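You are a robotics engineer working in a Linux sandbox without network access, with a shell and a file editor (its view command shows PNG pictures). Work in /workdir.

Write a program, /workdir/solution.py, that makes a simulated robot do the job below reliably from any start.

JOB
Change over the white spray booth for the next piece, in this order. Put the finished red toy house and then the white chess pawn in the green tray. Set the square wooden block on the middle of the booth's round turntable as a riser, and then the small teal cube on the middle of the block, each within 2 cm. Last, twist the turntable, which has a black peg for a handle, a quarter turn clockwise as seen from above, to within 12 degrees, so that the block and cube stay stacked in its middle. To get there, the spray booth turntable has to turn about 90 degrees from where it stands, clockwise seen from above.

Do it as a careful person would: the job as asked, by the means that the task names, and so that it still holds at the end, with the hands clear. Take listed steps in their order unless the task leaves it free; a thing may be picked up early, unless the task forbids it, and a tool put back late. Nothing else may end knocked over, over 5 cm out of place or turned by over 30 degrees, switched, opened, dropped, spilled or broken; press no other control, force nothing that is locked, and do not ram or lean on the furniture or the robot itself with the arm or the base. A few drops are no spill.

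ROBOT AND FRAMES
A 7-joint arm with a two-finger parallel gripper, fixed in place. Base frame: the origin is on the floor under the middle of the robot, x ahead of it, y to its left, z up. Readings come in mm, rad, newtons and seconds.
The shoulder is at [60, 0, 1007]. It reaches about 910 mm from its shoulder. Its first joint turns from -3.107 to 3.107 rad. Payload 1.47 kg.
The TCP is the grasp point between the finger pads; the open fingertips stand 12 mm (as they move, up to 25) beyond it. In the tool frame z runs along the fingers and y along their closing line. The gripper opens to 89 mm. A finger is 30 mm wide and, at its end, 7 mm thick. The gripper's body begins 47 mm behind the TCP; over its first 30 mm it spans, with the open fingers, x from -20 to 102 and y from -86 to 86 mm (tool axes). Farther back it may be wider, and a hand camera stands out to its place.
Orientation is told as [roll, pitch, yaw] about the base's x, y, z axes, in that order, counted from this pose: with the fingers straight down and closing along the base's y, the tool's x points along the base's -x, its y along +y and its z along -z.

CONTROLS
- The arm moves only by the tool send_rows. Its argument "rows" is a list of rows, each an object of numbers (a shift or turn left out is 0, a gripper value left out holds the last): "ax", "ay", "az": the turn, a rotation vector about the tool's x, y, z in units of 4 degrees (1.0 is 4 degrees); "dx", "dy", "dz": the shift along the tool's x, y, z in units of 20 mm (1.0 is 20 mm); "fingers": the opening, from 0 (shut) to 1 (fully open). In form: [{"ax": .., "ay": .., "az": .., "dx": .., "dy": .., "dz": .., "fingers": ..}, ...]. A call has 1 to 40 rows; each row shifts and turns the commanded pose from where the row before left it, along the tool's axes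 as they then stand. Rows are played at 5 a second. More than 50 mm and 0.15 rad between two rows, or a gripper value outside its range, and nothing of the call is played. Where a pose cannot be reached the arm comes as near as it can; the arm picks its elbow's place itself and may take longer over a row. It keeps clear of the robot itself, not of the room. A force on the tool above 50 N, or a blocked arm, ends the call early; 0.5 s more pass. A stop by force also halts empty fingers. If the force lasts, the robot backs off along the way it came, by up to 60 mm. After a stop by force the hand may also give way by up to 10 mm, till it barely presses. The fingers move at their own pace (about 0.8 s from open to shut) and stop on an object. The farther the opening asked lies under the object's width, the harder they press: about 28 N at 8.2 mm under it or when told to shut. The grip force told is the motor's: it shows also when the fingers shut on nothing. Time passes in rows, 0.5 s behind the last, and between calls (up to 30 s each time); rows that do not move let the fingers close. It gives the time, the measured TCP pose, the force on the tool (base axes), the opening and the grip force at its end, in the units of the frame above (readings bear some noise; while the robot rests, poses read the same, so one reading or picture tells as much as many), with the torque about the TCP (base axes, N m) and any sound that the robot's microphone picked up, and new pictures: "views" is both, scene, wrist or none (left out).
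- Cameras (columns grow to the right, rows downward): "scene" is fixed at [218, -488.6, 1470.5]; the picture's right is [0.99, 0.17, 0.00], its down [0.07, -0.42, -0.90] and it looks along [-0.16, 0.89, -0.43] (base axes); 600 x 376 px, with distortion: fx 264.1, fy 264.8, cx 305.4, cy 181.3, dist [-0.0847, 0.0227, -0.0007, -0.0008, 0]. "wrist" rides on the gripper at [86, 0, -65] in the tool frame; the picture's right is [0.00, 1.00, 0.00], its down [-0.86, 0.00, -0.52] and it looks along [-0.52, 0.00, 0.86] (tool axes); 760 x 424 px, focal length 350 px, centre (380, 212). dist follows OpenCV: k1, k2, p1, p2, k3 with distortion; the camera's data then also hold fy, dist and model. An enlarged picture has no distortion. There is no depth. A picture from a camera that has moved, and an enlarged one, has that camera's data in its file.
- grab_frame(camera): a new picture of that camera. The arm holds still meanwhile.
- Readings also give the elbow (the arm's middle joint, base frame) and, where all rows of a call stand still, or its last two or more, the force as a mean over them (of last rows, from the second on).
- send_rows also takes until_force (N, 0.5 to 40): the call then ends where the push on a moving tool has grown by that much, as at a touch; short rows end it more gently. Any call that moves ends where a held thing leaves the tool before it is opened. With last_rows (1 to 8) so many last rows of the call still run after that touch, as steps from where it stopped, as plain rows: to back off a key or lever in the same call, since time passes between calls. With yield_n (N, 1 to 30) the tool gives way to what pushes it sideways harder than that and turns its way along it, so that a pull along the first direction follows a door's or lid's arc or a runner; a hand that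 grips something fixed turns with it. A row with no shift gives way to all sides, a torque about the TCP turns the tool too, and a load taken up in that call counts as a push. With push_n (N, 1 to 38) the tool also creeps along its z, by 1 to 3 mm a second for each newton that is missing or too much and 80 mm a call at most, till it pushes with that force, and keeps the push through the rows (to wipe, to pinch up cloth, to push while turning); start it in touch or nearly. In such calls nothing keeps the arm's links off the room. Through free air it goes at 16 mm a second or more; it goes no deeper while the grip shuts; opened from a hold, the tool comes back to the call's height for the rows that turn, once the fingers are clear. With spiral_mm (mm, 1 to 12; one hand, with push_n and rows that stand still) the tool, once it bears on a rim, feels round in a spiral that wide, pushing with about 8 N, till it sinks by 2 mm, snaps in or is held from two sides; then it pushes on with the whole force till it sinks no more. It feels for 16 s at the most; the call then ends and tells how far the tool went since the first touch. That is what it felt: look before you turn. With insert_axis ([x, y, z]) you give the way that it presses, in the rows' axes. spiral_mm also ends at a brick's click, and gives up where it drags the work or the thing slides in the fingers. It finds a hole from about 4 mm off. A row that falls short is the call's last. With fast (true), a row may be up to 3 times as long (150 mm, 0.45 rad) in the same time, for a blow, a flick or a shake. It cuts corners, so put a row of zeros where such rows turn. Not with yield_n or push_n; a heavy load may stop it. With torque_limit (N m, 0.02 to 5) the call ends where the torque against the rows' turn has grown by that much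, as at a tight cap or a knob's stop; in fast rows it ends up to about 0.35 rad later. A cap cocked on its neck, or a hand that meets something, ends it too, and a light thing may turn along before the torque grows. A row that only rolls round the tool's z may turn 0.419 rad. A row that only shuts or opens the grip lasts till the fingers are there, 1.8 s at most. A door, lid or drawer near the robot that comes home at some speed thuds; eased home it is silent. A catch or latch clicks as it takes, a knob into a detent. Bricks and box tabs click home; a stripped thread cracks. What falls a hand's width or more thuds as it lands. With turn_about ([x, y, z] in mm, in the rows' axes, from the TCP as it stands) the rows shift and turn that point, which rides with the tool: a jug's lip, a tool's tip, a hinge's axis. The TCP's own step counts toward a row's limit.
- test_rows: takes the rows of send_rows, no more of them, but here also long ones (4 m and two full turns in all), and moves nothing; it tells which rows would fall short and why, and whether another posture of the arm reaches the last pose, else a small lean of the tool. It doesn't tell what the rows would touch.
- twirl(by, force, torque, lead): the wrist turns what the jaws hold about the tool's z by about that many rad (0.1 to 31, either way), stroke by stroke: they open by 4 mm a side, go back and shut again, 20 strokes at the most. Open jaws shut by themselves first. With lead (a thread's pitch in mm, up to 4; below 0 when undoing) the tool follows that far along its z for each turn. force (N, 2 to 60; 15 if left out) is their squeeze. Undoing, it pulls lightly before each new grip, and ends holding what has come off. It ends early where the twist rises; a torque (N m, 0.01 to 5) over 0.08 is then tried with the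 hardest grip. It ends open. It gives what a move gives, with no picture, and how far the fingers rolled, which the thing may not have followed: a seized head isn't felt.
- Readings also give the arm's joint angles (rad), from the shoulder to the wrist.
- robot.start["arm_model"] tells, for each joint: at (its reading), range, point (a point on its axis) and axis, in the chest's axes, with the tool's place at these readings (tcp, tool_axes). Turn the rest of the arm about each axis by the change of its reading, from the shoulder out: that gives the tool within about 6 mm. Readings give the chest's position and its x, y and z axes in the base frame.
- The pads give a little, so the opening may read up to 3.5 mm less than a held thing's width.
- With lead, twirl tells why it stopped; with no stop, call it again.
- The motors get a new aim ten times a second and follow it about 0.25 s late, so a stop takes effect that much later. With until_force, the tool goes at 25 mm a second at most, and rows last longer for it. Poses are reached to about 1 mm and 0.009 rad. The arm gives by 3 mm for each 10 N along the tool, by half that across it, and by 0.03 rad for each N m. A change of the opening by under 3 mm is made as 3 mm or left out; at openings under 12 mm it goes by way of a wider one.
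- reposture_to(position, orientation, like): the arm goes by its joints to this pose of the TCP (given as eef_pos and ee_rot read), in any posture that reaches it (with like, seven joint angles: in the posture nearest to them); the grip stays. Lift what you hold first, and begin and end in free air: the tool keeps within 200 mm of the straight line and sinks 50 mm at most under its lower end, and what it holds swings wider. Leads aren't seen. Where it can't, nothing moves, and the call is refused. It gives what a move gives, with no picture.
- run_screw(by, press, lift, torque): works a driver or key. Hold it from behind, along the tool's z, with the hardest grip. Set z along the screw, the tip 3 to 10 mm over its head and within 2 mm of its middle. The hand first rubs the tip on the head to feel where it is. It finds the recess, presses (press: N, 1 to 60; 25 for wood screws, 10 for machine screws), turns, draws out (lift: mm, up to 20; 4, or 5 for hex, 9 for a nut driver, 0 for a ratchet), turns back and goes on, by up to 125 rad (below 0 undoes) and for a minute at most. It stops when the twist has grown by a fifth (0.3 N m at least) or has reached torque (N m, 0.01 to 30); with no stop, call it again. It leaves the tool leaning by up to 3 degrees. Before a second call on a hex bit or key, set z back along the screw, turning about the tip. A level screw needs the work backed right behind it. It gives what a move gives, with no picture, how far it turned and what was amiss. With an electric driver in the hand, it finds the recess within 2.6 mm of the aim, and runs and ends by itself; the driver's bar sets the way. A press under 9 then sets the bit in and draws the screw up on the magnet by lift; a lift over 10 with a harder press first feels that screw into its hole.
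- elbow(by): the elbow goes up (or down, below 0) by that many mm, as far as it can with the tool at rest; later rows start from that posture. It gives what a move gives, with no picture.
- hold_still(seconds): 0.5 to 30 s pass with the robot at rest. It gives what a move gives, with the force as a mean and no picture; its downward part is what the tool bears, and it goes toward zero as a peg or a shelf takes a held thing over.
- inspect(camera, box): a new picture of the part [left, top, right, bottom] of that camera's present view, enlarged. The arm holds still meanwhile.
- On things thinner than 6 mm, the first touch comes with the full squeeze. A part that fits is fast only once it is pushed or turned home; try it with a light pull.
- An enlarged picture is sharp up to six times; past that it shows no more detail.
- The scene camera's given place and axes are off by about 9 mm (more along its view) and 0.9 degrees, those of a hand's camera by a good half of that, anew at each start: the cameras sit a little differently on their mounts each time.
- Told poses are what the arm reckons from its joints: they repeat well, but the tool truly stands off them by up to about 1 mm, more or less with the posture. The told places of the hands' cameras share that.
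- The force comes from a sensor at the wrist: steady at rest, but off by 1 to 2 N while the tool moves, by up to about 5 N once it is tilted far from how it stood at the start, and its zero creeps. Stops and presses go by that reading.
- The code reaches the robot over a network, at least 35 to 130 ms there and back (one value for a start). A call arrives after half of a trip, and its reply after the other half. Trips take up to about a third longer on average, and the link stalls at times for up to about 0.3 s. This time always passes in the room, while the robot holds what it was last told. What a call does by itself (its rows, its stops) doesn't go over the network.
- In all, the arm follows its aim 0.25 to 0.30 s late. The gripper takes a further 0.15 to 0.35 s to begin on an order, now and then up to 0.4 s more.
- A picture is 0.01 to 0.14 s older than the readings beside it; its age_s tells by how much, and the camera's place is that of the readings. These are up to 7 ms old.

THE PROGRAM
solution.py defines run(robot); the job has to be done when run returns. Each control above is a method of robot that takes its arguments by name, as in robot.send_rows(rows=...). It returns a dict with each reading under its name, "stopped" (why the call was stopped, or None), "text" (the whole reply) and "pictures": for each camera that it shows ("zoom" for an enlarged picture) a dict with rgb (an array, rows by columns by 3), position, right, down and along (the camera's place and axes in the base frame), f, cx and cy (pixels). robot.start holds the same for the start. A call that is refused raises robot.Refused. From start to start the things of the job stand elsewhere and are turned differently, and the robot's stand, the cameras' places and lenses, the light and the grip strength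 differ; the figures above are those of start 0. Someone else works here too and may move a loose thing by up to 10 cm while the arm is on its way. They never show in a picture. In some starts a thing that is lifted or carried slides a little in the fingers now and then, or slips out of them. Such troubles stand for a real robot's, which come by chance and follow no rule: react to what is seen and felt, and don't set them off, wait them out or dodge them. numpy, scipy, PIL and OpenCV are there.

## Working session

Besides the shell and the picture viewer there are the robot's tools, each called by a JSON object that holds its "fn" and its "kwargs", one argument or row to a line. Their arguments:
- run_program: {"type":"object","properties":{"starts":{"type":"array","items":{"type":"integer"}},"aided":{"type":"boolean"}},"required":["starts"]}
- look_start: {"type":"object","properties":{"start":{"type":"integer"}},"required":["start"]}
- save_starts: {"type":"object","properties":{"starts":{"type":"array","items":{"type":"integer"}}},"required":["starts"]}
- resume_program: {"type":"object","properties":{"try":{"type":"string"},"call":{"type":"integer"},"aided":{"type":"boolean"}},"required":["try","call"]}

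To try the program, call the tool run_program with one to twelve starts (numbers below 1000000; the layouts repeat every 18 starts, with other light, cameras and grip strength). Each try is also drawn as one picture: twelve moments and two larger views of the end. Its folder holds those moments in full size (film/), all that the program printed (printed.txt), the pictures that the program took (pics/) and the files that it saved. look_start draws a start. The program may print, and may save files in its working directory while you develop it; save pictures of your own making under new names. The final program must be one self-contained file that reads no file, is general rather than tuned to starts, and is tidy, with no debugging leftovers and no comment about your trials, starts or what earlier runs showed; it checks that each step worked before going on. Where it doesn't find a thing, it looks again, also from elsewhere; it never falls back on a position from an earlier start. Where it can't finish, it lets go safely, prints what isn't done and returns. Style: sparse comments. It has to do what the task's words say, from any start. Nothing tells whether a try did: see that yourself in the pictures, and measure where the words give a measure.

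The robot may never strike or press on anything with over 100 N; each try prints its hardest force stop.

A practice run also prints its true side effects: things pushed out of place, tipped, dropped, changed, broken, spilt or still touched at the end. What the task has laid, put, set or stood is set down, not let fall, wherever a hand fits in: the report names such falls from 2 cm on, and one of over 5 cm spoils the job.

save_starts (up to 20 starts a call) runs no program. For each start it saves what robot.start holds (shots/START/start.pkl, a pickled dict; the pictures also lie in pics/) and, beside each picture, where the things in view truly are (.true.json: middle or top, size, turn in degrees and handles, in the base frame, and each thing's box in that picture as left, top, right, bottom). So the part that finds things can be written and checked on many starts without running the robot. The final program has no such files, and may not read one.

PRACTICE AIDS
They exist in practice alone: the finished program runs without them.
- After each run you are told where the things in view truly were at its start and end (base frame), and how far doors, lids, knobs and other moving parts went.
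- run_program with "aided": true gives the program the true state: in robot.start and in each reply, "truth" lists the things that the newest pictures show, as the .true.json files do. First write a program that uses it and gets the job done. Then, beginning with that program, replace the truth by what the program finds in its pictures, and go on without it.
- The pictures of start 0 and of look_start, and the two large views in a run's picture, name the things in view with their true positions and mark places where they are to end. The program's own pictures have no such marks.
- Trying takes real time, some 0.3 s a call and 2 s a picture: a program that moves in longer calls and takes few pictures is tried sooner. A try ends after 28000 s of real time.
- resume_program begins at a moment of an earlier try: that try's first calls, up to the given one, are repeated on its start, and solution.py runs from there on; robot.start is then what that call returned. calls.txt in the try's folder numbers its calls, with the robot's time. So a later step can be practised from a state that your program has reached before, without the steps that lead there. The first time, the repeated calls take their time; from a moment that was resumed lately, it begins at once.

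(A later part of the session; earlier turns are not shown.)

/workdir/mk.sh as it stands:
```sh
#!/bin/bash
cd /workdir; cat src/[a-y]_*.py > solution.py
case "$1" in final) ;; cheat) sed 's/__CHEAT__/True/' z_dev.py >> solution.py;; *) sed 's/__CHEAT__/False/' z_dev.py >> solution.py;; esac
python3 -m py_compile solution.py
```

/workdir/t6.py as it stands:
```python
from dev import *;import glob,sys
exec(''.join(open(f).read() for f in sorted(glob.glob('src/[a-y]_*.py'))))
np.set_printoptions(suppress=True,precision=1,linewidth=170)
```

```bash
cd /workdir && cat src/e_planner.py
```

```text
def turned(poses, centre, angle):
    """Poses turned about an upright axis."""
    out = np.array(poses, float)
    out[..., :3] = (out[..., :3] - centre) @ spin(angle).T + centre
    out[..., 3] += angle
    return out


def between(corners, step):
    """Poses along a chain of straight moves, at most a step apart, without the first."""
    return np.vstack([np.linspace(a, b, int(span(a, b) // step) + 2)[1:]
                      for a, b in zip(corners, corners[1:])])


def subdivided(corners, steps):
    return np.concatenate([corners[:1]] + [np.linspace(a, b, steps + 1)[1:]
                                           for a, b in zip(corners, corners[1:])])


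def length(paths):
    return np.linalg.norm(np.diff(paths, axis=0), axis=-1).sum(0)


def disc(centre, radius):
    grid = np.mgrid[-radius:radius + 1:2, -radius:radius + 1:2].reshape(2, -1).T
    return grid[np.hypot(*grid.T) <= radius] + centre[:2]


class Scene:
    """Where the booth and the things were last seen."""

    def __init__(self, booth):
        self.booth, self.doubt, self.things = booth, 90.0, {}

    def centre(self):
        return self.booth.base(0, 0, TABLE_Z)

    def boxes(self, without=()):
        return [box for kind, thing in self.things.items() if kind not in without
                for box in thing_boxes(thing)]

    def support(self, kind, spots):
        """The height at which a thing of that kind would stand at each spot, or NaN."""
        spots = np.c_[spots[:, :2], np.zeros(len(spots))]
        u, v, _ = self.booth.local(spots).T
        if kind is TABLE:
            return np.full(len(spots), TABLE_Z - TABLE.rests[0].size[2])
        if kind is PEG:
            return np.where(np.abs(np.hypot(u, v) - PEG_ORBIT) < 8, TABLE_Z, np.nan)
        z = np.where((u > BOOTH_U) & (np.abs(v) < BOOTH_V), BOOTH_Z, BENCH_Z)
        z[np.hypot(u, v) < TABLE_R] = TABLE_Z
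        if kind is not TRAY:
            for under in (TRAY, BLOCK):
                thing = self.things.get(under)
                if thing and under is not kind:
                    top = thing.position[2] + TRAY_FLOOR if under is TRAY else thing.top()
                    z[thing.covers(spots)] = top
        return np.where((u > BENCH_U - 5) & (u < BACK_U) & (v < BENCH_V), z, np.nan)


@dataclass
class Grip:
    thing: Thing
    pose: np.ndarray
    width: float
    opening: float
    cost: float = 0.0
    sag: float = 0.0

    def in_tool(self, points):
        return (points - self.pose[:3]) @ tool_axes(*self.pose[3:])

    def load(self):
        """The gripped thing as balls in the tool frame."""
        balls = thing_balls(self.thing)
        return np.c_[self.in_tool(balls[:, :3]), balls[:, 3:]]

    def clearance(self):
        """Carrying height: should the thing slip out, it falls just clear of the fingers."""
        return min(self.thing.rest.size[2] + 2, 45.0)

    def thing_at(self, pose):
        turn = pose[3] - self.pose[3]
        position = pose[:3] + spin(turn) @ (self.thing.position - self.pose[:3])
        return Thing(self.thing.kind, self.thing.rest, position, self.thing.yaw + turn)


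class Planner:
    """Chooses poses and paths that keep the arm off the furniture and the things."""

    UNSAFE = 5.0

    def __init__(self, arm, scene):
        self.arm, self.scene, self.random = arm, scene, np.random.default_rng(0)
        self.shunned = []

    def nearness(self, poses, others):
        return sum(np.exp(-(span(other, poses) / 130) ** 2) for other in others)

    def above(self, poses, height=HOVER):
        """Raised poses; in the booth they lean back, which keeps the wrist under the header."""
        hover, depth = raised(poses, height), self.scene.booth.local(poses[..., :3])[..., 0]
        hover[..., 4] += 10 * DEG * height / HOVER * ramp(depth, BOOTH_U, -60)
        return hover

    def hand_cost(self, tool, opening, load=None, floor=None, without=()):
        """With a floor the fingertips work just above it; without, they pass over all things."""
        floors, walls = furniture_boxes(self.scene.booth, self.scene.doubt)
        body, tips = hand_balls(opening)
        tips = tips if load is None else np.vstack([tips, load])
        boxes = floors + walls + self.scene.boxes(without)
        if floor is None:
            tips[:, 5] += 8
            near = boxes + [(0, 0, 0, 3000, 3000, 0, 0, BENCH_Z + 45)]
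        else:
            near = [box for box in boxes if box[7] > floor + 1]
        return (penalty(ease(carried(body, *tool), boxes))
                + penalty(ease(carried(tips, *tool), near)))

    def arm_cost(self, q, error=0.0):
        floors, walls = furniture_boxes(self.scene.booth, self.scene.doubt)
        # Through its straight position the wrist may flip over and bring the elbow down.
        wrist_bend = np.minimum((q[:, 5] + 0.15) / 0.65, (2.0 - q[:, 5]) / 0.3)
        return (penalty(self.arm.slack(q, error)) + penalty(wrist_bend)
                + 1.5 * penalty(ease(self.arm.balls(q), floors + walls + [STAND_MAST])))

    def tracked_cost(self, q, stages):
        """The arm's cost at each stage, as it would follow the stages from the postures q."""
        postures, errors = [], []
        for stage in stages:
            q, error = self.arm.track(q, stage, 2)
            postures.append(q)
            errors.append(error)
        return self.arm_cost(np.vstack(postures), np.hstack(errors)).reshape(stages.shape[:2])

    def landing_cost(self, poses, opening, load, floor, without):
        """The cost of coming straight down onto each pose."""
        hand = [self.hand_cost(frames(raised(poses, height)), opening, load, floor, without)
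                for height in (0, 25)]
        hover = self.above(poses)
        hand.append(self.hand_cost(frames(hover), opening, load, None, without))
        cost = np.max(hand, 0)
        hopeful = np.argsort(cost)[:400]
        arm = np.full(len(poses), 2 * self.UNSAFE)
        stages = np.linspace(hover[hopeful], poses[hopeful], 3)
        arm[hopeful] = self.tracked_cost(self.arm.solve(stages[0])[0], stages).max(0)
        return (cost + arm + 0.08 * (poses[:, 3] - self.arm.radial(poses)) ** 2
                + self.nearness(hover, self.shunned))

    def grips(self, thing, tight=False):
        """The safe ways to take a thing, best first; tight ones also reach over a low step."""
        radial, floor, grips = self.arm.radial(thing.position), thing.position[2] + 6 * tight, []
        for (axis, width, point, cost), spare in itertools.product(
                thing.rest.grips, (14, 8) if tight else (26, 14)):
            turns = np.arange(0, 360, 15) if thing.rest.period == 0 else np.array([-90, 90])
            headings = radial + wrap(thing.yaw + axis + turns * DEG - radial)
            slides = (0, -1, 1, -1.8, 1.8) if tight else (0, -1, 1)
            options = cuboid(headings, np.arange(10, 61, 5) * DEG, slides)
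            point, opening = thing.position + spin(thing.yaw) @ point, min(width + spare, OPEN)
            poses = np.array([grip_pose(point + spin(heading)[:, 0] * slide * width / 5,
                                        floor, width, heading, tilt)
                              for heading, tilt, slide in options])
            risks = self.landing_cost(poses, opening, None, floor, [thing.kind])
            depth = fingertip(width) - np.sum((point - poses[:, :3]) * frames(poses)[1][..., 2], 1)
            costs = (risks + cost + 0.3 * np.abs(options[:, 2]) + (poses[:, 4] - 0.45) ** 2
                     + (26 - spare) / 48 + np.maximum(4 - depth, 0) / 3)
            grips += [Grip(thing, poses[k], width, opening, costs[k])
                      for k in np.flatnonzero(risks < self.UNSAFE)]
        if not grips and not tight:
            return self.grips(thing, True)
        return sorted(grips, key=lambda grip: grip.cost)

    def placing(self, grip, spots):
        """The best pose to set a gripped thing down at one of the spots (x, y, z, cost)."""
        radial, offset = self.arm.radial(spots[0]), grip.pose[:3] - grip.thing.position
        poses = np.array([[*spot[:3] + spin(heading - grip.pose[3]) @ offset, heading, grip.pose[4]]
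                          for spot in spots for heading in radial + np.arange(-90, 91, 12) * DEG])
        costs = self.landing_cost(poses, grip.width + RELEASE, grip.load(), spots[0, 2],
                                  [grip.thing.kind])
        total = (costs + np.repeat(spots[:, 3], len(poses) // len(spots))
                 + 0.04 * (poses[:, 3] - grip.pose[3]) ** 2)
        best = np.argmin(np.where(costs < self.UNSAFE, total, np.inf))
        return (total[best], poses[best]) if costs[best] < self.UNSAFE else (np.inf, None)

    def best_grip(self, thing, spots):
        """The grip that is best both for taking a thing and for setting it down, or None."""
        tilts, best, least = set(), None, np.inf
        for grip in self.grips(thing):
            if grip.cost < least and grip.pose[4] not in tilts:
                tilts.add(grip.pose[4])
                total = grip.cost + self.placing(grip, spots)[0]
                if total < least:
                    best, least = grip, total
        return best

    def stroke(self, peg, angle):
        """The best grip on the peg for turning the turntable by that angle, or None."""
        grips = self.grips(peg)[:250]
        if not grips:
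            return None
        poses = np.array([grip.pose for grip in grips])
        arc = np.array([turned(poses, self.scene.centre(), a) for a in np.linspace(0, angle, 10)])
        stages = np.concatenate([[self.above(poses)], arc, [self.above(arc[-1])]])
        costs = self.tracked_cost(self.arm.solve(stages[0])[0], stages).max(0)
        costs += np.max([self.hand_cost(frames(stage), grips[0].opening, None, TABLE_Z,
                                        [PEG, BLOCK, CUBE]) for stage in stages[2::3]], 0)
        total = 2 * costs + [grip.cost for grip in grips]
        best = np.argmin(np.where(costs < self.UNSAFE, total, np.inf))
        return grips[best] if costs[best] < self.UNSAFE else None

    def viewpoints(self, point, distance, camera, here, opening, load, used):
        """Poses that show a point from about that far, best first, unlike the used ones."""
        position, axes = camera
        headings = self.arm.radial(point) + np.arange(-105, 106, 15) * DEG
        options = np.array(list(itertools.product(
            headings, np.arange(10, 61, 10) * DEG, (0.85, 1, 1.2), (-0.3, -0.1))))
        heading, tilt, reach, row = options.T
        tool = tool_axes(heading, tilt)
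        rays = (tool @ unit(axes[2] + row[:, None] * axes[1])[..., None])[..., 0]
        eyes = point - rays * (reach * distance)[:, None]
        poses = np.c_[eyes - tool @ position, heading, tilt]
        sight = np.linspace(point, eyes, 8, axis=1)[:, 2:]
        sight = np.dstack([sight, np.broadcast_to([0, 0, 60], sight.shape)])
        costs = self.hand_cost(frames(poses), opening, load) + self.arm_cost(*self.arm.solve(poses))
        total = (2 * costs + penalty(ease(sight, furniture_boxes(self.scene.booth, 0)[1]))
                 + 2 * (np.arccos(-rays[:, 2]) - 0.4) ** 2 + 3 * (reach - 1) ** 2
                 + 0.1 * (heading - self.arm.radial(poses)) ** 2 + span(here, poses) / 1000)
        if load is not None:
            total += 3 * (row > -0.2) + self.carrying_cost(poses)
        total += 2 * self.nearness(poses, used + self.shunned)
        return [poses[k] for k in np.argsort(total)[:3] if costs[k] < self.UNSAFE]

    def carrying_cost(self, poses):
        """Things are carried low and well in from the edge of the bench."""
        u, _, z = np.moveaxis(self.scene.booth.local(poses[..., :3]), -1, 0)
        return (z - BENCH_Z) / 100 + 3 * (np.maximum(BENCH_U + 200 - u, 0) / 200) ** 2

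    def improve(self, stations, spread, judge, rounds):
        """Draws sets of stations, ever closer round those that the judge finds cheapest."""
        best = mean = stations
        for _ in range(rounds):
            drawn = mean[:, None] + spread[:, None] * self.random.normal(size=(len(mean), 60, 5))
            drawn[:, 0], drawn[:, 1] = best, mean
            order = np.argsort(judge(drawn)[0])
            best, elite = drawn[:, order[0]], drawn[:, order[:8]]
            mean, spread = elite.mean(1), 0.6 * elite.std(1) + 0.4 * spread
        return best[:, None]

    def route(self, here, joints, goal, opening, breadth):
        """Postures for the empty hand, to be joined by even moves of the joints, or None."""
        even = np.linspace(joints, self.arm.solve(goal[None])[0][0], 4)
        steps = int(np.clip(span(here, goal) / 70 + 2, 3, 12))

        def rate(postures):
            q = subdivided(postures, steps)
            tool = self.arm.forward(np.vstack(q))[:2]
            risks = self.arm_cost(np.vstack(q)) + self.hand_cost(tool, opening)
            risks, places = risks.reshape(q.shape[:2]), tool[0].reshape(*q.shape[:2], 3)
            total = risks[1:].max(0) + 2 * risks.mean(0) + length(places) / 600 + length(q) / 5
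            return total, risks[:, 0], postures[:, 0]

        def judge(stations):
            postures = np.repeat(even[:, None], stations.shape[1], 1)
            q = self.arm.track(np.vstack(postures[1:3]), np.vstack(stations), 6, NO_SWIVEL)[0]
            postures[1:3] = q.reshape(2, -1, 7)
            return rate(postures)

        risks = rate(even[:, None])[1]
        allowed = max(self.UNSAFE, risks[0] + 0.5)
        if breadth == 1 and risks.max() < min(allowed, max(risks[0], risks[-1]) + 0.1):
            return even[3:]
        spread = np.tile([30, 30, 30, 0.2, 0.15], (2, 1)) * breadth
        stations = self.improve(np.linspace(here, goal, 4)[1:3], spread, judge, 4 + breadth)
        _, risks, postures = judge(stations)
        return postures[1:] if risks.max() < allowed else None

    def haul(self, here, goal, grip, breadth):
        """Poses that carry a thing so low that a slip does little harm, or None."""
        floors, walls = furniture_boxes(self.scene.booth, 0)
        balls = np.vstack([*hand_balls(grip.width), grip.load()])
        ground, clearance = floors + self.scene.boxes(), grip.clearance()

        def judge(stations):
            poses = subdivided(stations, int(np.clip(span(here, goal) / 70 + 2, 3, 9)))
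            shape, poses = poses.shape[:2], skimming(np.vstack(poses), balls, ground, clearance)
            q, error = self.arm.solve(poses)
            risks = self.arm_cost(q, error) + penalty(ease(carried(balls, *frames(poses)), walls))
            risks, poses, q = risks.reshape(shape), poses.reshape(*shape, 5), q.reshape(*shape, 7)
            risks[1:] += penalty((0.9 - np.abs(np.diff(q, axis=0)).max(2)) / 0.4)
            exposure = self.carrying_cost(poses) + 3 * (poses[..., 4] - grip.pose[4]) ** 2
            return (risks.max(0) + 2 * risks.mean(0) + exposure.mean(0) + exposure.max(0) / 2
                    + length(poses[..., :3]) / 500 + length(q) / 8), risks[:, 0]

        level = np.c_[np.linspace(here, goal, 4)[:, :4], np.full(4, grip.pose[4])]
        spread = np.array([[0, 0, 0, 0, 0.06], *[[35, 35, 0, 0.2, 0.06]] * 2, [0, 0, 0, 0, 0.06]])
        stations = self.improve(self.above(level, clearance), spread * breadth, judge, 8 + breadth)
        if judge(stations)[1].max() > self.UNSAFE:
            return None
        low = np.vstack([stations[0], between(stations[:, 0], 16)])
        return between(np.vstack([here, skimming(low, balls, ground, clearance), goal]), 30)
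```

```bash
cd /workdir && cat src/f_job.py
```

```text
# ---------------------------------------------------------------- acting

class Setback(Exception):
    """A step did not work this time; the job looks again and has another go."""


class Blocked(Setback):
    pass


class Hand:
    """The robot's calls, and what they last told. Moves return False if they fell short."""

    def __init__(self, robot):
        self.robot, self.arm, self.grip = robot, ArmModel(robot.start), None
        self.note(robot.start)
        picture = robot.start["pictures"]["wrist"]
        self.camera = ((picture["position"] - self.position) @ self.axes,
                       np.array([picture[key] for key in ("right", "down", "along")]) @ self.axes)

    def note(self, reply):
        self.position, self.joints = np.array(reply["eef_pos"]), np.array(reply["joint angles"])
        self.axes = Rotation.from_euler("xyz", reply["ee_rot"]).as_matrix() @ FINGERS_DOWN
        self.width, self.stopped = reply["gripper_width"], reply.get("stopped")
        about = self.arm.radial(self.position) - self.joints[4] - self.joints[6]
        heading = about + wrap(bearing(self.axes[:, 1]) + np.pi / 2 - about)
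        self.pose = np.r_[self.position, heading, np.arctan2(self.axes[2, 0], -self.axes[2, 2])]
        return not self.stopped and not self.dropped()

    def dropped(self):
        return bool(self.grip) and (self.width < 0.3 * self.grip.width
                                    or "left the tool" in (self.stopped or ""))

    def load(self):
        return self.grip.load() if self.grip else None

    def parts(self):
        return [part @ self.axes.T + self.position
                for part in finger_parts(self.width) + knuckle_parts(self.width)]

    def send(self, places, axes, **limits):
        rows = []
        for start, end, old, new in zip([self.position, *places], places, [self.axes, *axes], axes):
            shift = (end - start) @ old / 20
            turn = Rotation.from_matrix(old.T @ new).as_rotvec() / (4 * DEG)
            values = map(float, [*shift, *turn])
            rows.append(dict(zip(("dx", "dy", "dz", "ax", "ay", "az"), values)))
        return all(self.note(self.robot.send_rows(rows=rows[first:first + 40], **limits))
                   for first in range(0, len(rows), 40))

    def follow(self, corners, step, **limits):
        """Moves the tool through the poses in straight lines."""
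        return self.send(*frames(between(np.vstack([self.pose, corners]), step)), **limits)

    def hop(self, posture):
        """Moves the joints evenly to a posture, which leaves the elbow no choice."""
        (place,), (axes,) = self.arm.forward(posture[None])[:2]
        orientation = Rotation.from_matrix(axes @ FINGERS_DOWN).as_euler("xyz")
        try:
            return self.note(self.robot.reposture_to(
                position=place.tolist(), orientation=orientation.tolist(), like=posture.tolist()))
        except self.robot.Refused:
            self.stopped = None
            return False

    def carry(self, poses):
        """Moves gently through the poses, setting the elbow right whenever it has drifted."""
        postures, first = self.arm.solve(poses)[0], 0
        for last, posture in enumerate(postures, 1):
            if last < len(poses) and np.abs(posture - postures[first]).max() < 0.4:
                continue
            if not self.send(*frames(poses[first:last])):
                return False
            planned, actual = self.arm.balls(np.array([posture, self.joints]))
            if np.linalg.norm(planned - actual, axis=1).max() > 25 and not self.hop(posture):
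                return False
            first = last
        return True

    def fingers(self, opening):
        if abs(opening - self.width) > 3:
            self.note(self.robot.send_rows(rows=[{"fingers": min(opening / OPEN, 1.0)}]))

    def picture(self):
        self.note(self.robot.hold_still(seconds=0.5))
        return self.robot.grab_frame(camera="wrist")["pictures"]["wrist"]


class Job:
    STEPS = {HOUSE: "put the house in the tray", PAWN: "put the pawn in the tray",
             BLOCK: "set the block on the turntable", CUBE: "set the cube on the block",
             PEG: "turn the turntable"}
    BASES = {HOUSE: TRAY, PAWN: TRAY, BLOCK: TABLE, CUBE: BLOCK, PEG: TABLE}
    # Places (u, v) from which, taken together, the whole work area is seen.
    STATIONS = ((0, 0), (-230, 170), (-150, 390), (-230, -170), (-230, 0), (60, 150), (60, -150),
                (-230, -350), (-10, 400))

    def __init__(self, robot):
        self.hand = Hand(robot)
        self.scene = self.planner = self.goal_angle = None
        self.tolerance, self.giving_up = 12.0, False
        self.cast = colour_cast(View(robot.start["pictures"]["wrist"]))
        self.camera_shifts, self.centres = [], []
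        self.lost = {TABLE, PEG, TRAY, BLOCK, CUBE, HOUSE, PAWN}
        self.seen = set()      # in the last picture
        self.checked = set()   # seen since the hand last touched anything
        self.tumbled = set()   # may lie on a side
        self.fallen = set()    # dropped and not set down since

    # Moving

    def go(self, goal):
        hand, planner = self.hand, self.planner
        for breadth in (1, 2, 3):
            if hand.grip:
                way = planner.haul(hand.pose, goal, hand.grip, breadth)
                arrived = way is not None and hand.carry(way)
            else:
                way = planner.route(hand.pose, hand.joints, goal, hand.width, breadth)
                arrived = way is not None and all(map(hand.hop, way))
            self.check_hold()
            if arrived:
                return
            if way is not None and hand.stopped:
                break
        planner.shunned.append(goal)
        raise Blocked("the way was not free")

    def rise(self):
        """Goes up to hovering height, if the hand is below it."""
        hand = self.hand
        below = np.nan_to_num(self.scene.support(CUBE, hand.position[None])[0], nan=BENCH_Z)
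        missing = min(below + 40 + HOVER - hand.position[2], HOVER)
        if missing > 5:
            hand.follow([self.planner.above(hand.pose, missing)], 10)

    def check_hold(self):
        hand = self.hand
        if not hand.dropped():
            return
        thing, hand.grip = hand.grip.thing_at(hand.pose), None
        self.rise()
        hand.fingers(OPEN)
        height = self.scene.support(thing.kind, thing.position[None])[0]
        thing.position[2] = np.nan_to_num(height, nan=BENCH_Z)
        self.scene.things[thing.kind] = thing
        for state in (self.lost, self.tumbled, self.fallen):
            state.add(thing.kind)
        self.checked.clear()
        raise Setback(f"the {thing.kind.name} slipped out")

    # Looking

    def view(self, picture):
        hand, shifts = self.hand, self.camera_shifts
        if not hand.grip and len(shifts) < 4:
            shift, confidence = camera_shift(View(picture), hand.position, hand.axes, hand.width)
            if confidence > 0.78:
                shifts.append(shift)
        view = View(picture, hand.axes @ np.median(shifts or [np.zeros(3)], 0), self.cast)
        view.hide(hand.parts(), 6 if shifts else 25)
        if hand.grip:
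            view.hide([hand.grip.in_tool(part) @ hand.axes.T + hand.position
                       for part in hand.grip.thing.parts()], 18)
        return view

    def match(self, view, kind, centre, radius, least):
        """The best match near a place, of those that are good enough and well in view."""
        rests = kind.rests if kind in self.tumbled else kind.rests[:1]
        found = search(view, kind, rests, self.scene.support, disc(centre, radius))
        least, in_view = (0.7 * least, 0.6) if kind in (TRAY, TABLE) else (least, 0.85)
        good = (thing for thing in found if thing.score > least and thing.share > in_view)
        return next(good, None)

    def sight(self, view, kind, least):
        """A thing as this picture shows it, or None: where it was, or else where it has gone."""
        old = self.scene.things.get(kind)
        if kind in self.lost:
            return self.match(view, kind, self.scene.centre(), 620, least)
        if old is None:
            return None
        same = refine(view, old, (10, 6, 4, 2, 2))
        if same.score < 0.75 or kind in self.tumbled:
            better = self.match(view, kind, old.position, 130, least)
            if better and better.score > same.score - 0.02:
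                return better
        if same.score < 0.5:
            return None
        return same if same.share > (0.55 if kind is TRAY else 0.85) else old

    def observe(self, least=0.7):
        """Takes a picture and brings the scene up to date with it."""
        picture, scene = self.hand.picture(), self.scene
        self.check_hold()
        view, self.seen = self.view(picture), set()
        if len(self.centres) < 3 and not self.hand.grip:
            table = self.match(view, TABLE, scene.centre(), 10 + 2 * scene.doubt, least)
            if table:
                self.centres.append(table.position)
                table.position = np.mean(self.centres, 0)
                scene.booth, scene.doubt = Booth(*table.position[:2], scene.booth.angle), 0.0
                scene.things[TABLE] = table
                self.lost.discard(TABLE)
        for kind in () if TABLE in self.lost else (PEG, TRAY, BLOCK, CUBE, HOUSE, PAWN):
            thing = self.sight(view, kind, least)
            if thing:
                scene.things[kind] = thing
                self.seen.add(kind)
        self.lost -= self.seen
        self.checked |= self.seen
        view.cache.clear()
        return view

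    def look_at(self, point, distance, used, least):
        hand = self.hand
        for pose in self.planner.viewpoints(point, distance, hand.camera, hand.pose, hand.width,
                                            hand.load(), used):
            used.append(pose)
            with suppress(Blocked):
                self.go(pose)
                return self.observe(least)
        return None

    def find(self, kind):
        """Looks where the thing was, then from other sides, then everywhere, until it is seen."""
        self.seen.discard(kind)
        old, used = self.scene.things[kind].middle(), []
        stations = sorted((self.scene.booth.base(u, v, BENCH_Z + 20) for u, v in self.STATIONS),
                          key=lambda point: np.linalg.norm(point - old))
        looks = [(old, 230), (old, 300)] + [(point, 300) for point in stations]
        for count, (least, (point, distance)) in enumerate(itertools.product((0.7, 0.58), looks)):
            self.look_at(point, distance, used, least)
            if kind in self.seen:
                return self.scene.things[kind]
            self.tumbled.add(kind)
            if count:
                self.lost.add(kind)
        raise Failed(f"the {kind.name} was not found")

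    def first_views(self):
        """The first pictures: the hand turns on the spot until they show the booth."""
        hand = self.hand
        views = [self.view(hand.robot.start["pictures"]["wrist"])]
        way = np.sign(hand.arm.radial(hand.pose) - hand.pose[3])
        while find_booth(views) is None:
            if len(views) > 5 or not hand.follow([hand.pose + [0, 0, 0, way * 40 * DEG, 0]], 25):
                raise Failed("the booth was not found")
            views.append(self.view(hand.picture()))
        return views

    def survey(self):
        views, used = self.first_views(), []
        booth = find_booth(views)
        self.scene = scene = Scene(booth)
        self.planner = Planner(self.hand.arm, scene)
        for least, (u, v) in itertools.product((0.7, 0.58), self.STATIONS):
            view = self.look_at(scene.booth.base(u, v, BENCH_Z + 20), 310, used, least)
            views += [view] if view else []
            booth = find_booth(views) or booth
            known = booth if TABLE in self.lost else scene.booth
            scene.booth = Booth(known.x, known.y, booth.angle)
            if not self.lost:
                self.find(PEG)
                self.goal_angle = self.peg_angle() - np.pi / 2
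                return
        raise Failed("not found: " + ", ".join(sorted(kind.name for kind in self.lost)))

    # Judging

    def peg_angle(self):
        return bearing(self.scene.things[PEG].position - self.scene.centre())

    def stands_on(self, kind, base):
        things = self.scene.things
        if kind not in things or base not in things:
            return False
        position, under = things[kind].position, things[base]
        if base is TRAY:
            return under.covers(position, 8) and position[2] < BENCH_Z + 15
        return under.covers(position) and abs(position[2] - under.top()) < 5

    def done(self, kind):
        base = self.BASES[kind]
        if self.goal_angle is None or {kind, base} & self.lost or kind in self.fallen:
            return False
        if kind is PEG:
            return abs(wrap(self.peg_angle() - self.goal_angle)) < 5 * DEG
        if base is TRAY or not self.stands_on(kind, base):
            return self.stands_on(kind, base)
        thing = self.scene.things[kind]
        miss = np.linalg.norm((thing.position - self.scene.things[base].position)[:2])
        return thing.rest is kind.rests[0] and miss < self.tolerance

    def undone(self):
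        return [kind for kind in self.STEPS if not self.done(kind)]

    def destination(self, kind):
        """What a thing is to be set on now, and the spots (x, y, z, cost) for it."""
        booth, base = self.scene.booth, self.BASES[kind]
        if self.giving_up or kind is not self.undone()[0]:
            spots = booth.base(*cuboid((-225, -195), np.arange(-160, 170, 40), [BENCH_Z]).T)
            crowding = sum(np.exp(-np.sum((spots - thing.position) ** 2, 1) / 110 ** 2)
                           for thing in self.scene.things.values() if thing.kind is not kind)
            distance = np.linalg.norm(spots - self.hand.position, axis=1)
            return None, np.c_[spots, distance / 300 + 3 * crowding]
        under = self.scene.things[base]
        if base is not TRAY:
            return base, np.r_[under.position[:2], under.top(), 0][None]
        x, y, _ = grid = cuboid(np.arange(-60, 61, 20), (-22, 0, 22), [TRAY_FLOOR]).T
        spots = grid.T @ spin(under.yaw).T + under.position
        u, v, _ = booth.local(spots).T
        overhang = ramp(np.maximum(BENCH_U - u, v - BENCH_V), -50, -10)
        return base, np.c_[spots, 3 * overhang + ((np.abs(x) - 35) / 80) ** 2 + (y / 60) ** 2]

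    # Handling

    def moved_since(self, before):
        return max(np.linalg.norm(self.scene.things[kind].position - thing.position)
                   for kind, thing in before.items())

    def aim(self, kind, choose):
        """Hovers over a thing, and returns the grip for it as a last picture shows it."""
        things = self.scene.things
        for _ in range(4):
            grip, before = choose(things[kind]), dict(things)
            if grip is None:
                self.fallen.discard(kind)
                self.find(kind)
                raise Setback(f"no room to take the {kind.name}")
            self.go(self.planner.above(grip.pose))
            self.observe()
            if kind not in self.seen:
                self.find(kind)
                continue
            thing, old = things[kind], grip.thing
            turn = wrap(thing.yaw - old.yaw, thing.rest.period) if thing.rest.period else 0
            if thing.rest is kind.rests[0]:
                turn = wrap(turn, np.pi)
            if self.moved_since(before) < 9 and abs(turn) < 10 * DEG and thing.rest is old.rest:
                grip.thing, grip.pose = thing, turned(grip.pose, old.position, turn)
                grip.pose[:3] += thing.position - old.position
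                return grip
        raise Setback(f"the {kind.name} was not seen well")

    def take(self, kind, choose):
        """Goes down on a thing and shuts the fingers on it."""
        hand, grip = self.hand, self.aim(kind, choose)
        hand.fingers(grip.opening)
        self.checked.clear()
        if hand.follow([raised(grip.pose, 45), grip.pose], 5, until_force=7):
            hand.fingers(0)
            leeway = 14 if kind in self.tumbled else 6
            if hand.width > 10 and abs(hand.width - grip.width) < leeway:
                grip.width = hand.width
                return grip
            hand.fingers(grip.opening)
        else:
            self.planner.shunned.append(self.planner.above(grip.pose))
        self.withdraw()
        self.find(kind)
        raise Setback(f"the {kind.name} was missed")

    def withdraw(self):
        if self.hand.follow([self.planner.above(self.hand.pose)], 10):
            self.hand.fingers(OPEN)
        self.observe()

    def pick(self, kind):
        planner, spots = self.planner, self.destination(kind)[1]
        self.hand.grip = self.take(kind, lambda thing: planner.best_grip(thing, spots))
        del self.scene.things[kind]

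    def set_down(self, pose):
        """From above the pose, lowers the held thing until it touches, and lets go."""
        hand, grip, hover = self.hand, self.hand.grip, self.hand.pose
        self.checked.clear()
        if hand.follow([raised(pose, 16)], 4, until_force=5):
            hand.follow([raised(pose, -14)], 1.2, until_force=4)
        self.check_hold()
        # An early touch is put down to the thing's sagging only when it comes again.
        plausible, grip.sag = max(22, grip.sag + 4), hand.position[2] - pose[2]
        if not hand.stopped or grip.sag > plausible:
            self.planner.shunned.append(self.planner.above(pose))
            hand.follow([hover], 10)
            self.check_hold()
            return False
        hand.grip = None
        self.scene.things[grip.thing.kind] = grip.thing_at(pose)
        self.fallen.discard(grip.thing.kind)
        hand.fingers(grip.width + RELEASE)
        self.withdraw()
        return True

    def confirm(self, base, pose):
        """Makes sure, looking past the held thing, that what it is to stand on has not moved."""
        before, lookout = dict(self.scene.things), self.planner.above(pose)
        if base is BLOCK:
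            lookout = pose - np.r_[85 * spin(pose[3])[:, 0], 0, 0]
        self.go(lookout)
        self.observe()
        if base not in self.seen:
            self.find(base)
        if self.moved_since(before) > 8:
            raise Setback("things have moved")

    def place(self):
        """Carries the held thing to its place, sets it down and sees where it stands."""
        hand, kind = self.hand, self.hand.grip.thing.kind
        base, spots = self.destination(kind)
        pose = self.planner.placing(hand.grip, spots)[1]
        if pose is not None:
            if base in (TRAY, BLOCK):
                self.confirm(base, pose)
            approach = self.planner.above(pose, HOVER if base is TRAY else hand.grip.clearance())
            if span(hand.pose, approach) > 10:
                self.go(approach)
            if self.set_down(pose):
                if kind not in self.seen:
                    self.find(kind)
                return
        if base in (TRAY, BLOCK):
            self.find(base)
        raise Setback(f"no place to set the {kind.name} down")

    def next_stroke(self):
        """A long turn is made in two strokes, for the wrist's sake."""
        angle = wrap(self.goal_angle - self.peg_angle())
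        return angle if abs(angle) < 60 * DEG else angle / 2

    def turn_table(self):
        hand = self.hand
        grip = self.take(PEG, lambda peg: self.planner.stroke(peg, self.next_stroke()))
        angle, peg, start = self.next_stroke(), grip.thing.position, hand.pose
        centre = peg - PEG_ORBIT * unit(peg - self.scene.centre())
        angles = np.linspace(0, angle, int(abs(angle) / (2.5 * DEG)) + 2)[1:]
        hand.follow([turned(start, centre, a) for a in angles], 20)
        angle = wrap(hand.pose[3] - start[3])
        for thing in self.scene.things.values():
            if thing.position[2] > TABLE_Z - 1:
                thing.position = spin(angle) @ (thing.position - centre) + centre
                thing.yaw += angle
        # From here on only a real fault is worth taking the stack apart again.
        self.tolerance = 17.0
        hand.fingers(grip.opening)
        self.withdraw()
        if PEG not in self.seen:
            self.find(PEG)

    def first_to_move(self, undone):
        """The thing that is due, or else one that has to be set aside before it can be taken."""
        due, things = undone[0], self.scene.things
        if due is BLOCK and self.stands_on(CUBE, BLOCK):
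            return CUBE
        near = [kind for kind in undone[1:] if kind is not PEG
                and np.linalg.norm(things[kind].position - things[due].position) < 100]
        return near[0] if near and not self.planner.grips(things[due]) else due

    def advance(self):
        """Does the next thing that is due; True once all is seen to be done."""
        undone = self.undone()
        doubtful = [kind for kind in (PEG, BLOCK, CUBE, TRAY, HOUSE, PAWN)
                    if kind in self.lost or not (undone or kind in self.checked)]
        if doubtful:
            self.find(doubtful[0])
        elif self.hand.grip:
            self.place()
        elif not undone:
            return True
        elif undone[0] is PEG:
            self.turn_table()
        else:
            self.pick(self.first_to_move(undone))
        return False

    def work(self):
        self.survey()
        setbacks = 0
        for _ in range(60):
            try:
                if self.advance():
                    return
            except Setback as setback:
                setbacks += 1
                if setbacks > 12:
                    raise Failed(setback) from None
        raise Failed("the things did not stay in place")

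    def let_go(self):
        """Sets a held thing down on the bench, or failing that straight below the hand."""
        hand, self.giving_up = self.hand, True
        for attempt in range(3):
            with suppress(Setback, Failed, hand.robot.Refused):
                if hand.grip and attempt < 2:
                    self.place()
                elif hand.grip:
                    thing = hand.grip.thing_at(hand.pose)
                    floor = self.scene.support(thing.kind, thing.position[None])[0]
                    if np.isfinite(floor):
                        self.set_down(raised(hand.pose, floor - thing.position[2]))


def run(robot):
    job = Job(robot)
    try:
        job.work()
    except (Failed, robot.Refused) as failure:
        job.let_go()
        print(f"Stopped: {failure}.")
        print("Not done: " + "; ".join(Job.STEPS[kind] for kind in job.undone()) + ".")
```

```bash
cd /workdir && cp -r src src_v5 && ./mk.sh final && cp solution.py final_v3.py && wc -l solution.py && tail -12 solution.py
```

```text
1503 solution.py
                    if np.isfinite(floor):
                        self.set_down(raised(hand.pose, floor - thing.position[2]))


def run(robot):
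    job = Job(robot)
    try:
        job.work()
    except (Failed, robot.Refused) as failure:
        job.let_go()
        print(f"Stopped: {failure}.")
        print("Not done: " + "; ".join(Job.STEPS[kind] for kind in job.undone()) + ".")
```

{"fn": "run_program", "kwargs": {
  "starts": [203,330,322,313,315,329]
}}

```text
start 203: the program ran to its end; ended at 254 s after 145 calls; force stops 0; side effects: none; picture: runs/046_start203/film.png
truly, at the start (base frame, mm): toy house middle [285.0, 581.0, 952.0], turned -165.0 degrees; green tray middle [-21.0, 754.0, 917.0], turned -98.0 degrees; chess pawn middle [201.0, 472.0, 925.0], turned 128.0 degrees; wooden block middle [56.0, 572.0, 915.0], turned 134.0 degrees; spray booth turntable top top [361.0, 573.0, 930.0], turned -45.0 degrees; test cube middle [108.0, 450.0, 912.0], turned -42.0 degrees; spray booth turntable middle [362.0, 572.0, 923.0], turned to 0.0 degrees (shut 0.0, open 360.0); spray booth fan switch middle [391.0, 292.0, 1327.0], turned to -0.0 degrees (shut 0.0, open 50.0); primer sprayer trigger middle [473.0, 234.0, 1066.0], turned to -0.0 degrees (shut 0.0, open 20.0); primer sprayer middle [494.0, 213.0, 1006.0], turned -45.0 degrees
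truly, at the end (base frame, mm): toy house middle [-26.0, 709.0, 926.0], turned 168.0 degrees; green tray middle [-21.0, 755.0, 917.0], turned -98.0 degrees; chess pawn middle [-42.0, 757.0, 929.0], turned 124.0 degrees; wooden block middle [361.0, 572.0, 945.0], turned 1.0 degrees; spray booth turntable top top [361.0, 573.0, 930.0], turned -136.0 degrees; test cube middle [361.0, 571.0, 972.0], turned -89.0 degrees; spray booth turntable middle [360.0, 572.0, 923.0], turned to -91.4 degrees (shut 0.0, open 360.0); primed drawer middle [168.0, 591.0, 719.0], slid to 0.0 (shut 0.0, open 380.0)
truly, parts that move: spray booth turntable turns from 0 (shut) to 360 (open) degrees: 0 at the start, -91.4 to 0.4 on the way, -91.4 at the end; spray booth fan switch turns from 0 (shut) to 50 (open) degrees: -0 at the start, -0 to -0 on the way, -0 at the end; primer sprayer trigger turns from 0 (shut) to 20 (open) degrees: -0 at the start, -0 to -0 on the way, -0 at the end; primed drawer slides from 0 (shut) to 380 (open) mm: 0 at the start, 0 to 0 on the way, 0 at the end; moulds drawer slides from 0 (shut) to 380 (open) mm: 0 at the start, 0 to 0 on the way, 0 at the end

start 330: the program ran to its end; ended at 260 s after 140 calls; force stops 0; side effects: none; picture: runs/046_start330/film.png
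truly, at the start (base frame, mm): toy house middle [604.0, 164.0, 952.0], turned -112.0 degrees; green tray middle [444.0, 489.0, 917.0], turned 58.0 degrees; chess pawn middle [402.0, -191.0, 925.0], turned -16.0 degrees; wooden block middle [393.0, 233.0, 915.0], turned -88.0 degrees; spray booth turntable top top [660.0, 100.0, 930.0], turned -90.0 degrees; test cube middle [403.0, 157.0, 912.0], turned 12.0 degrees; spray booth turntable middle [660.0, 99.0, 923.0], turned to -0.0 degrees (shut 0.0, open 360.0)
truly, at the end (base frame, mm): toy house middle [423.0, 455.0, 926.0], turned -101.0 degrees; green tray middle [444.0, 489.0, 917.0], turned 58.0 degrees; chess pawn middle [465.0, 525.0, 929.0], turned 63.0 degrees; wooden block middle [661.0, 101.0, 945.0], turned -139.0 degrees; spray booth turntable top top [660.0, 100.0, 930.0], turned -179.0 degrees; test cube middle [661.0, 101.0, 972.0], turned -139.0 degrees; spray booth turntable middle [659.0, 100.0, 923.0], turned to -89.1 degrees (shut 0.0, open 360.0); primed drawer middle [537.0, 249.0, 719.0], slid to 0.0 (shut 0.0, open 380.0)
truly, parts that move: spray booth turntable turns from 0 (shut) to 360 (open) degrees: -0 at the start, -89.1 to 0.2 on the way, -89.1 at the end; primed drawer slides from 0 (shut) to 380 (open) mm: 0 at the start, 0 to 0 on the way, 0 at the end; moulds drawer slides from 0 (shut) to 380 (open) mm: 0 at the start, 0 to 0 on the way, 0 at the end

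start 322: the program ran to its end; ended at 279 s after 156 calls; force stops 0; side effects: none; picture: runs/046_start322/film.png
truly, at the start (base frame, mm): toy house middle [503.0, -350.0, 952.0], turned -140.0 degrees; green tray middle [757.0, 36.0, 917.0], turned 123.0 degrees; chess pawn middle [279.0, -272.0, 925.0], turned -100.0 degrees; wooden block middle [561.0, -87.0, 915.0], turned 57.0 degrees; spray booth turntable top top [573.0, -360.0, 930.0], turned -135.0 degrees; test cube middle [592.0, 15.0, 912.0], turned -3.0 degrees; spray booth turntable middle [572.0, -361.0, 923.0], turned to -0.0 degrees (shut 0.0, open 360.0)
truly, at the end (base frame, mm): toy house middle [746.0, 53.0, 926.0], turned -96.0 degrees; green tray middle [757.0, 36.0, 917.0], turned 123.0 degrees; chess pawn middle [780.0, 2.0, 929.0], turned 176.0 degrees; spray booth turntable middle [572.0, -360.0, 923.0], turned to -87.2 degrees (shut 0.0, open 360.0); primed drawer middle [592.0, -168.0, 719.0], slid to 0.0 (shut 0.0, open 380.0); hand brush middle [1061.0, 212.0, 939.0], turned -40.0 degrees
truly, parts that move: spray booth turntable turns from 0 (shut) to 360 (open) degrees: -0 at the start, -87.4 to 0.7 on the way, -87.2 at the end; primed drawer slides from 0 (shut) to 380 (open) mm: 0 at the start, 0 to 0 on the way, 0 at the end; moulds drawer slides from 0 (shut) to 380 (open) mm: 0 at the start, 0 to 0 on the way, 0 at the end

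start 313: the program ran to its end; ended at 292 s after 158 calls; force stops 0; side effects: none; picture: runs/046_start313/film.png
truly, at the start (base frame, mm): toy house middle [432.0, 498.0, 952.0], turned 125.0 degrees; green tray middle [15.0, 706.0, 917.0], turned 31.0 degrees; chess pawn middle [295.0, 346.0, 925.0], turned -34.0 degrees; wooden block middle [99.0, 577.0, 915.0], turned 38.0 degrees; spray booth turntable top top [431.0, 573.0, 930.0], turned -45.0 degrees; test cube middle [181.0, 484.0, 912.0], turned -10.0 degrees; spray booth turntable middle [432.0, 572.0, 923.0], turned to 0.0 degrees (shut 0.0, open 360.0)
truly, at the end (base frame, mm): toy house middle [56.0, 720.0, 926.0], turned 121.0 degrees; green tray middle [15.0, 706.0, 917.0], turned 31.0 degrees; chess pawn middle [-16.0, 683.0, 929.0], turned -33.0 degrees; wooden block middle [425.0, 568.0, 945.0], turned -90.0 degrees; spray booth turntable top top [431.0, 573.0, 930.0], turned -132.0 degrees; test cube middle [424.0, 568.0, 972.0], turned 0.0 degrees; spray booth turntable middle [431.0, 572.0, 923.0], turned to -86.6 degrees (shut 0.0, open 360.0); primed drawer middle [239.0, 591.0, 719.0], slid to 0.0 (shut 0.0, open 380.0)
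truly, parts that move: spray booth turntable turns from 0 (shut) to 360 (open) degrees: 0 at the start, -86.6 to 0.6 on the way, -86.6 at the end; primer sprayer trigger turns from 0 (shut) to 20 (open) degrees: -0 at the start, -0 to -0 on the way, -0 at the end; primed drawer slides from 0 (shut) to 380 (open) mm: 0 at the start, 0 to 0 on the way, 0 at the end; moulds drawer slides from 0 (shut) to 380 (open) mm: 0 at the start, 0 to 0 on the way, 0 at the end

start 315: the program ran to its end; ended at 237 s after 125 calls; force stops 0; side effects: none; picture: runs/046_start315/film.png
truly, at the start (base frame, mm): toy house middle [590.0, 320.0, 952.0], turned -76.0 degrees; green tray middle [331.0, 600.0, 917.0], turned 75.0 degrees; chess pawn middle [526.0, 92.0, 925.0], turned -166.0 degrees; wooden block middle [413.0, 327.0, 915.0], turned -123.0 degrees; spray booth turntable top top [643.0, 361.0, 930.0], turned -45.0 degrees; test cube middle [391.0, 244.0, 912.0], turned -142.0 degrees; spray booth turntable middle [644.0, 360.0, 923.0], turned to -0.0 degrees (shut 0.0, open 360.0); spray booth fan switch middle [674.0, 80.0, 1327.0], turned to -0.0 degrees (shut 0.0, open 50.0); primer sprayer trigger middle [742.0, 36.0, 1066.0], turned to -0.0 degrees (shut 0.0, open 20.0); primer sprayer middle [763.0, 15.0, 1006.0], turned -45.0 degrees
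truly, at the end (base frame, mm): toy house middle [339.0, 634.0, 926.0], turned -81.0 degrees; green tray middle [331.0, 600.0, 917.0], turned 75.0 degrees; chess pawn middle [318.0, 557.0, 929.0], turned -154.0 degrees; wooden block middle [642.0, 361.0, 945.0], turned 151.0 degrees; spray booth turntable top top [643.0, 361.0, 930.0], turned -135.0 degrees; test cube middle [641.0, 361.0, 972.0], turned 61.0 degrees; spray booth turntable middle [643.0, 360.0, 923.0], turned to -90.2 degrees (shut 0.0, open 360.0); hand brush middle [71.0, 849.0, 939.0], turned 50.0 degrees; primed drawer middle [451.0, 379.0, 719.0], slid to 0.0 (shut 0.0, open 380.0)
truly, parts that move: spray booth turntable turns from 0 (shut) to 360 (open) degrees: -0 at the start, -90.3 to 0.4 on the way, -90.2 at the end; spray booth fan switch turns from 0 (shut) to 50 (open) degrees: -0 at the start, -0 to -0 on the way, -0 at the end; primer sprayer trigger turns from 0 (shut) to 20 (open) degrees: -0 at the start, -0 to -0 on the way, -0 at the end; primed drawer slides from 0 (shut) to 380 (open) mm: 0 at the start, 0 to 0 on the way, 0 at the end; moulds drawer slides from 0 (shut) to 380 (open) mm: 0 at the start, 0 to 0 on the way, 0 at the end

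start 329: the program ran to its end; ended at 242 s after 134 calls; force stops 0; side effects: none; picture: runs/046_start329/film.png
truly, at the start (base frame, mm): toy house middle [285.0, 581.0, 952.0], turned -165.0 degrees; green tray middle [-21.0, 754.0, 917.0], turned -98.0 degrees; chess pawn middle [201.0, 472.0, 925.0], turned 128.0 degrees; wooden block middle [56.0, 572.0, 915.0], turned 134.0 degrees; spray booth turntable top top [361.0, 573.0, 930.0], turned -45.0 degrees; test cube middle [108.0, 450.0, 912.0], turned -42.0 degrees; spray booth turntable middle [362.0, 572.0, 923.0], turned to 0.0 degrees (shut 0.0, open 360.0); spray booth fan switch middle [391.0, 292.0, 1327.0], turned to -0.0 degrees (shut 0.0, open 50.0); primer sprayer trigger middle [473.0, 234.0, 1066.0], turned to -0.0 degrees (shut 0.0, open 20.0); primer sprayer middle [494.0, 213.0, 1006.0], turned -45.0 degrees
truly, at the end (base frame, mm): toy house middle [-26.0, 710.0, 926.0], turned 168.0 degrees; green tray middle [-21.0, 755.0, 917.0], turned -97.0 degrees; chess pawn middle [-14.0, 795.0, 929.0], turned 131.0 degrees; wooden block middle [360.0, 573.0, 945.0], turned 3.0 degrees; spray booth turntable top top [361.0, 573.0, 930.0], turned -134.0 degrees; test cube middle [360.0, 573.0, 972.0], turned -87.0 degrees; spray booth turntable middle [360.0, 572.0, 923.0], turned to -89.2 degrees (shut 0.0, open 360.0); primed drawer middle [168.0, 591.0, 719.0], slid to 0.0 (shut 0.0, open 380.0)
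truly, parts that move: spray booth turntable turns from 0 (shut) to 360 (open) degrees: 0 at the start, -89.2 to 0 on the way, -89.2 at the end; spray booth fan switch turns from 0 (shut) to 50 (open) degrees: -0 at the start, -0 to -0 on the way, -0 at the end; primer sprayer trigger turns from 0 (shut) to 20 (open) degrees: -0 at the start, -0 to -0 on the way, -0 at the end; primed drawer slides from 0 (shut) to 380 (open) mm: 0 at the start, 0 to 0 on the way, 0 at the end; moulds drawer slides from 0 (shut) to 380 (open) mm: 0 at the start, 0 to 0 on the way, 0 at the end
```

```bash
cd /workdir && ls runs/046_start322 runs/046_start322/pics | head -60; cat runs/046_start*/printed.txt; cat mont.py; cat t21.py
```

```text
runs/046_start322:
calls.txt
film
film.png
pics
printed.txt
solution.py

runs/046_start322/pics:
000_scene.json
000_scene.png
000_wrist.json
000_wrist.png
006_wrist.json
006_wrist.png
010_wrist.json
010_wrist.png
014_wrist.json
014_wrist.png
020_wrist.json
020_wrist.png
024_wrist.json
024_wrist.png
028_wrist.json
028_wrist.png
031_wrist.json
031_wrist.png
044_wrist.json
044_wrist.png
053_wrist.json
053_wrist.png
059_wrist.json
059_wrist.png
080_wrist.json
080_wrist.png
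089_wrist.json
089_wrist.png
104_wrist.json
104_wrist.png
110_wrist.json
110_wrist.png
126_wrist.json
126_wrist.png
132_wrist.json
132_wrist.png
147_wrist.json
147_wrist.png
156_wrist.json
156_wrist.png
159_wrist.json
159_wrist.png
170_wrist.json
170_wrist.png
175_wrist.json
175_wrist.png
185_wrist.json
185_wrist.png
191_wrist.json
191_wrist.png
import cv2,glob,numpy as np,sys
R,a,b=sys.argv[1],int(sys.argv[2]),int(sys.argv[3])
f=[p for p in sorted(glob.glob(R+'/pics/*_wrist.png')) if a<=int(p.split('/')[-1][:3])<=b]
im=[cv2.putText(cv2.resize(cv2.imread(p),(380,212)),p.split('/')[-1][:3],(5,20),0,.7,(0,255,255),2) for p in f]
while len(im)%4: im.append(im[0]*0)
cv2.imwrite('a.png',np.vstack([np.hstack(im[i:i+4]) for i in range(0,len(im),4)]))
exec(open('/workdir/t6.py').read())
R=sys.argv[1]
D=pickle.load(open(R+'/data.pkl','rb'));B=Booth(*D[-1]['booth']);last={}
for d in D:
    for n in d['fresh']:
        t=d['truth'][n]
        if n in ('wooden block','test cube','toy house','chess pawn'):
            s=f"{B.local(t['centre']).round()} yaw {t['yaw']} tilt {t.get('tilt')} z {t['foot_top_z']}"
            if last.get(n)!=s: print(d['n'],n,s);last[n]=s
print(D[-1]['truth']['wooden block'])
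```

View /workdir/runs/046_start322/film.png

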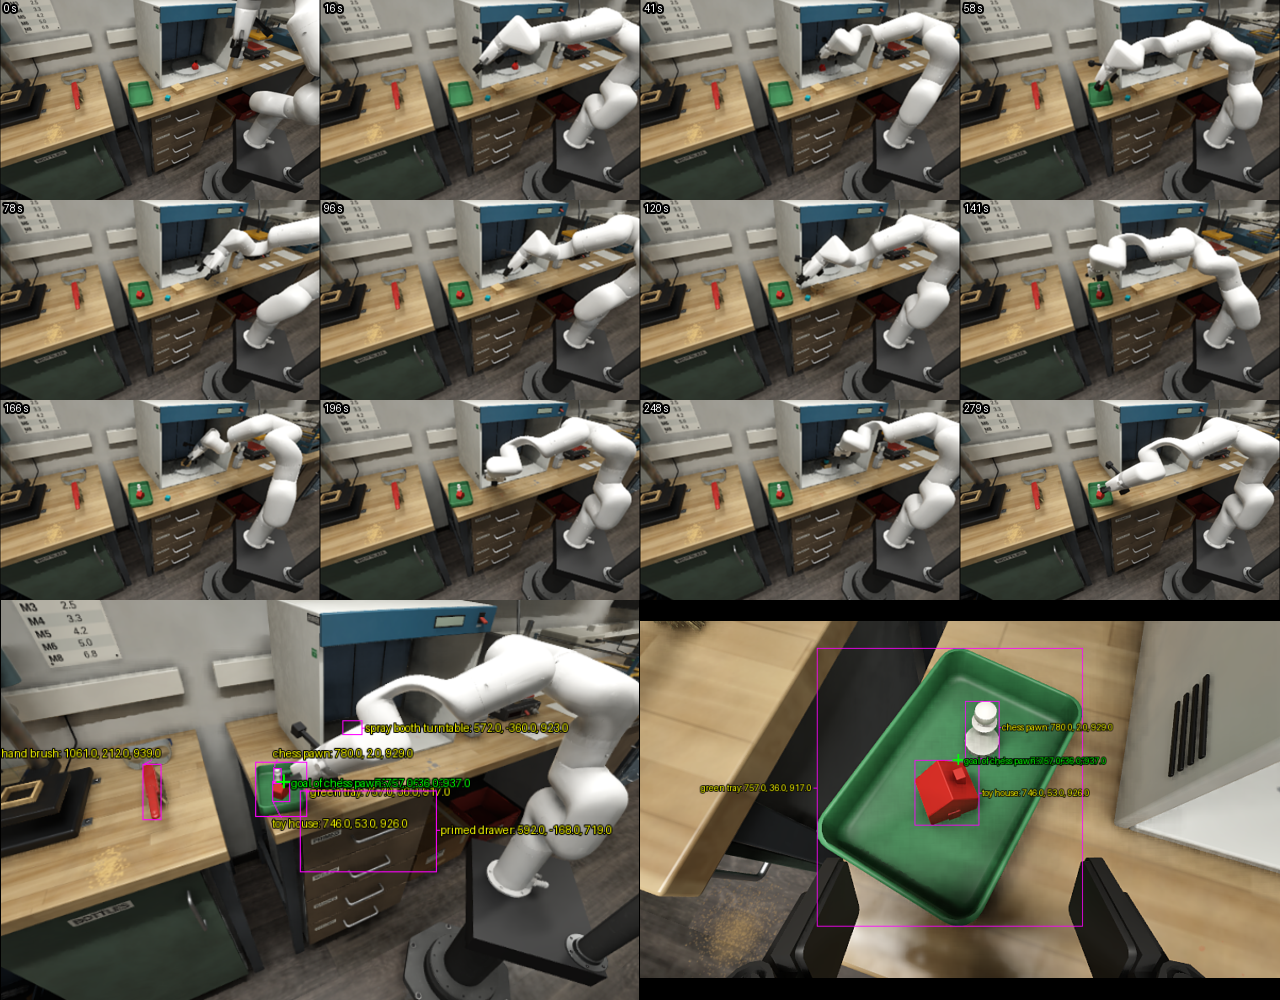

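```bash
cd /workdir && python3 mont.py runs/046_start322 125 200 && cp a.png a1.png && python3 mont.py runs/046_start313 80 220
```

```text
(no output)
```

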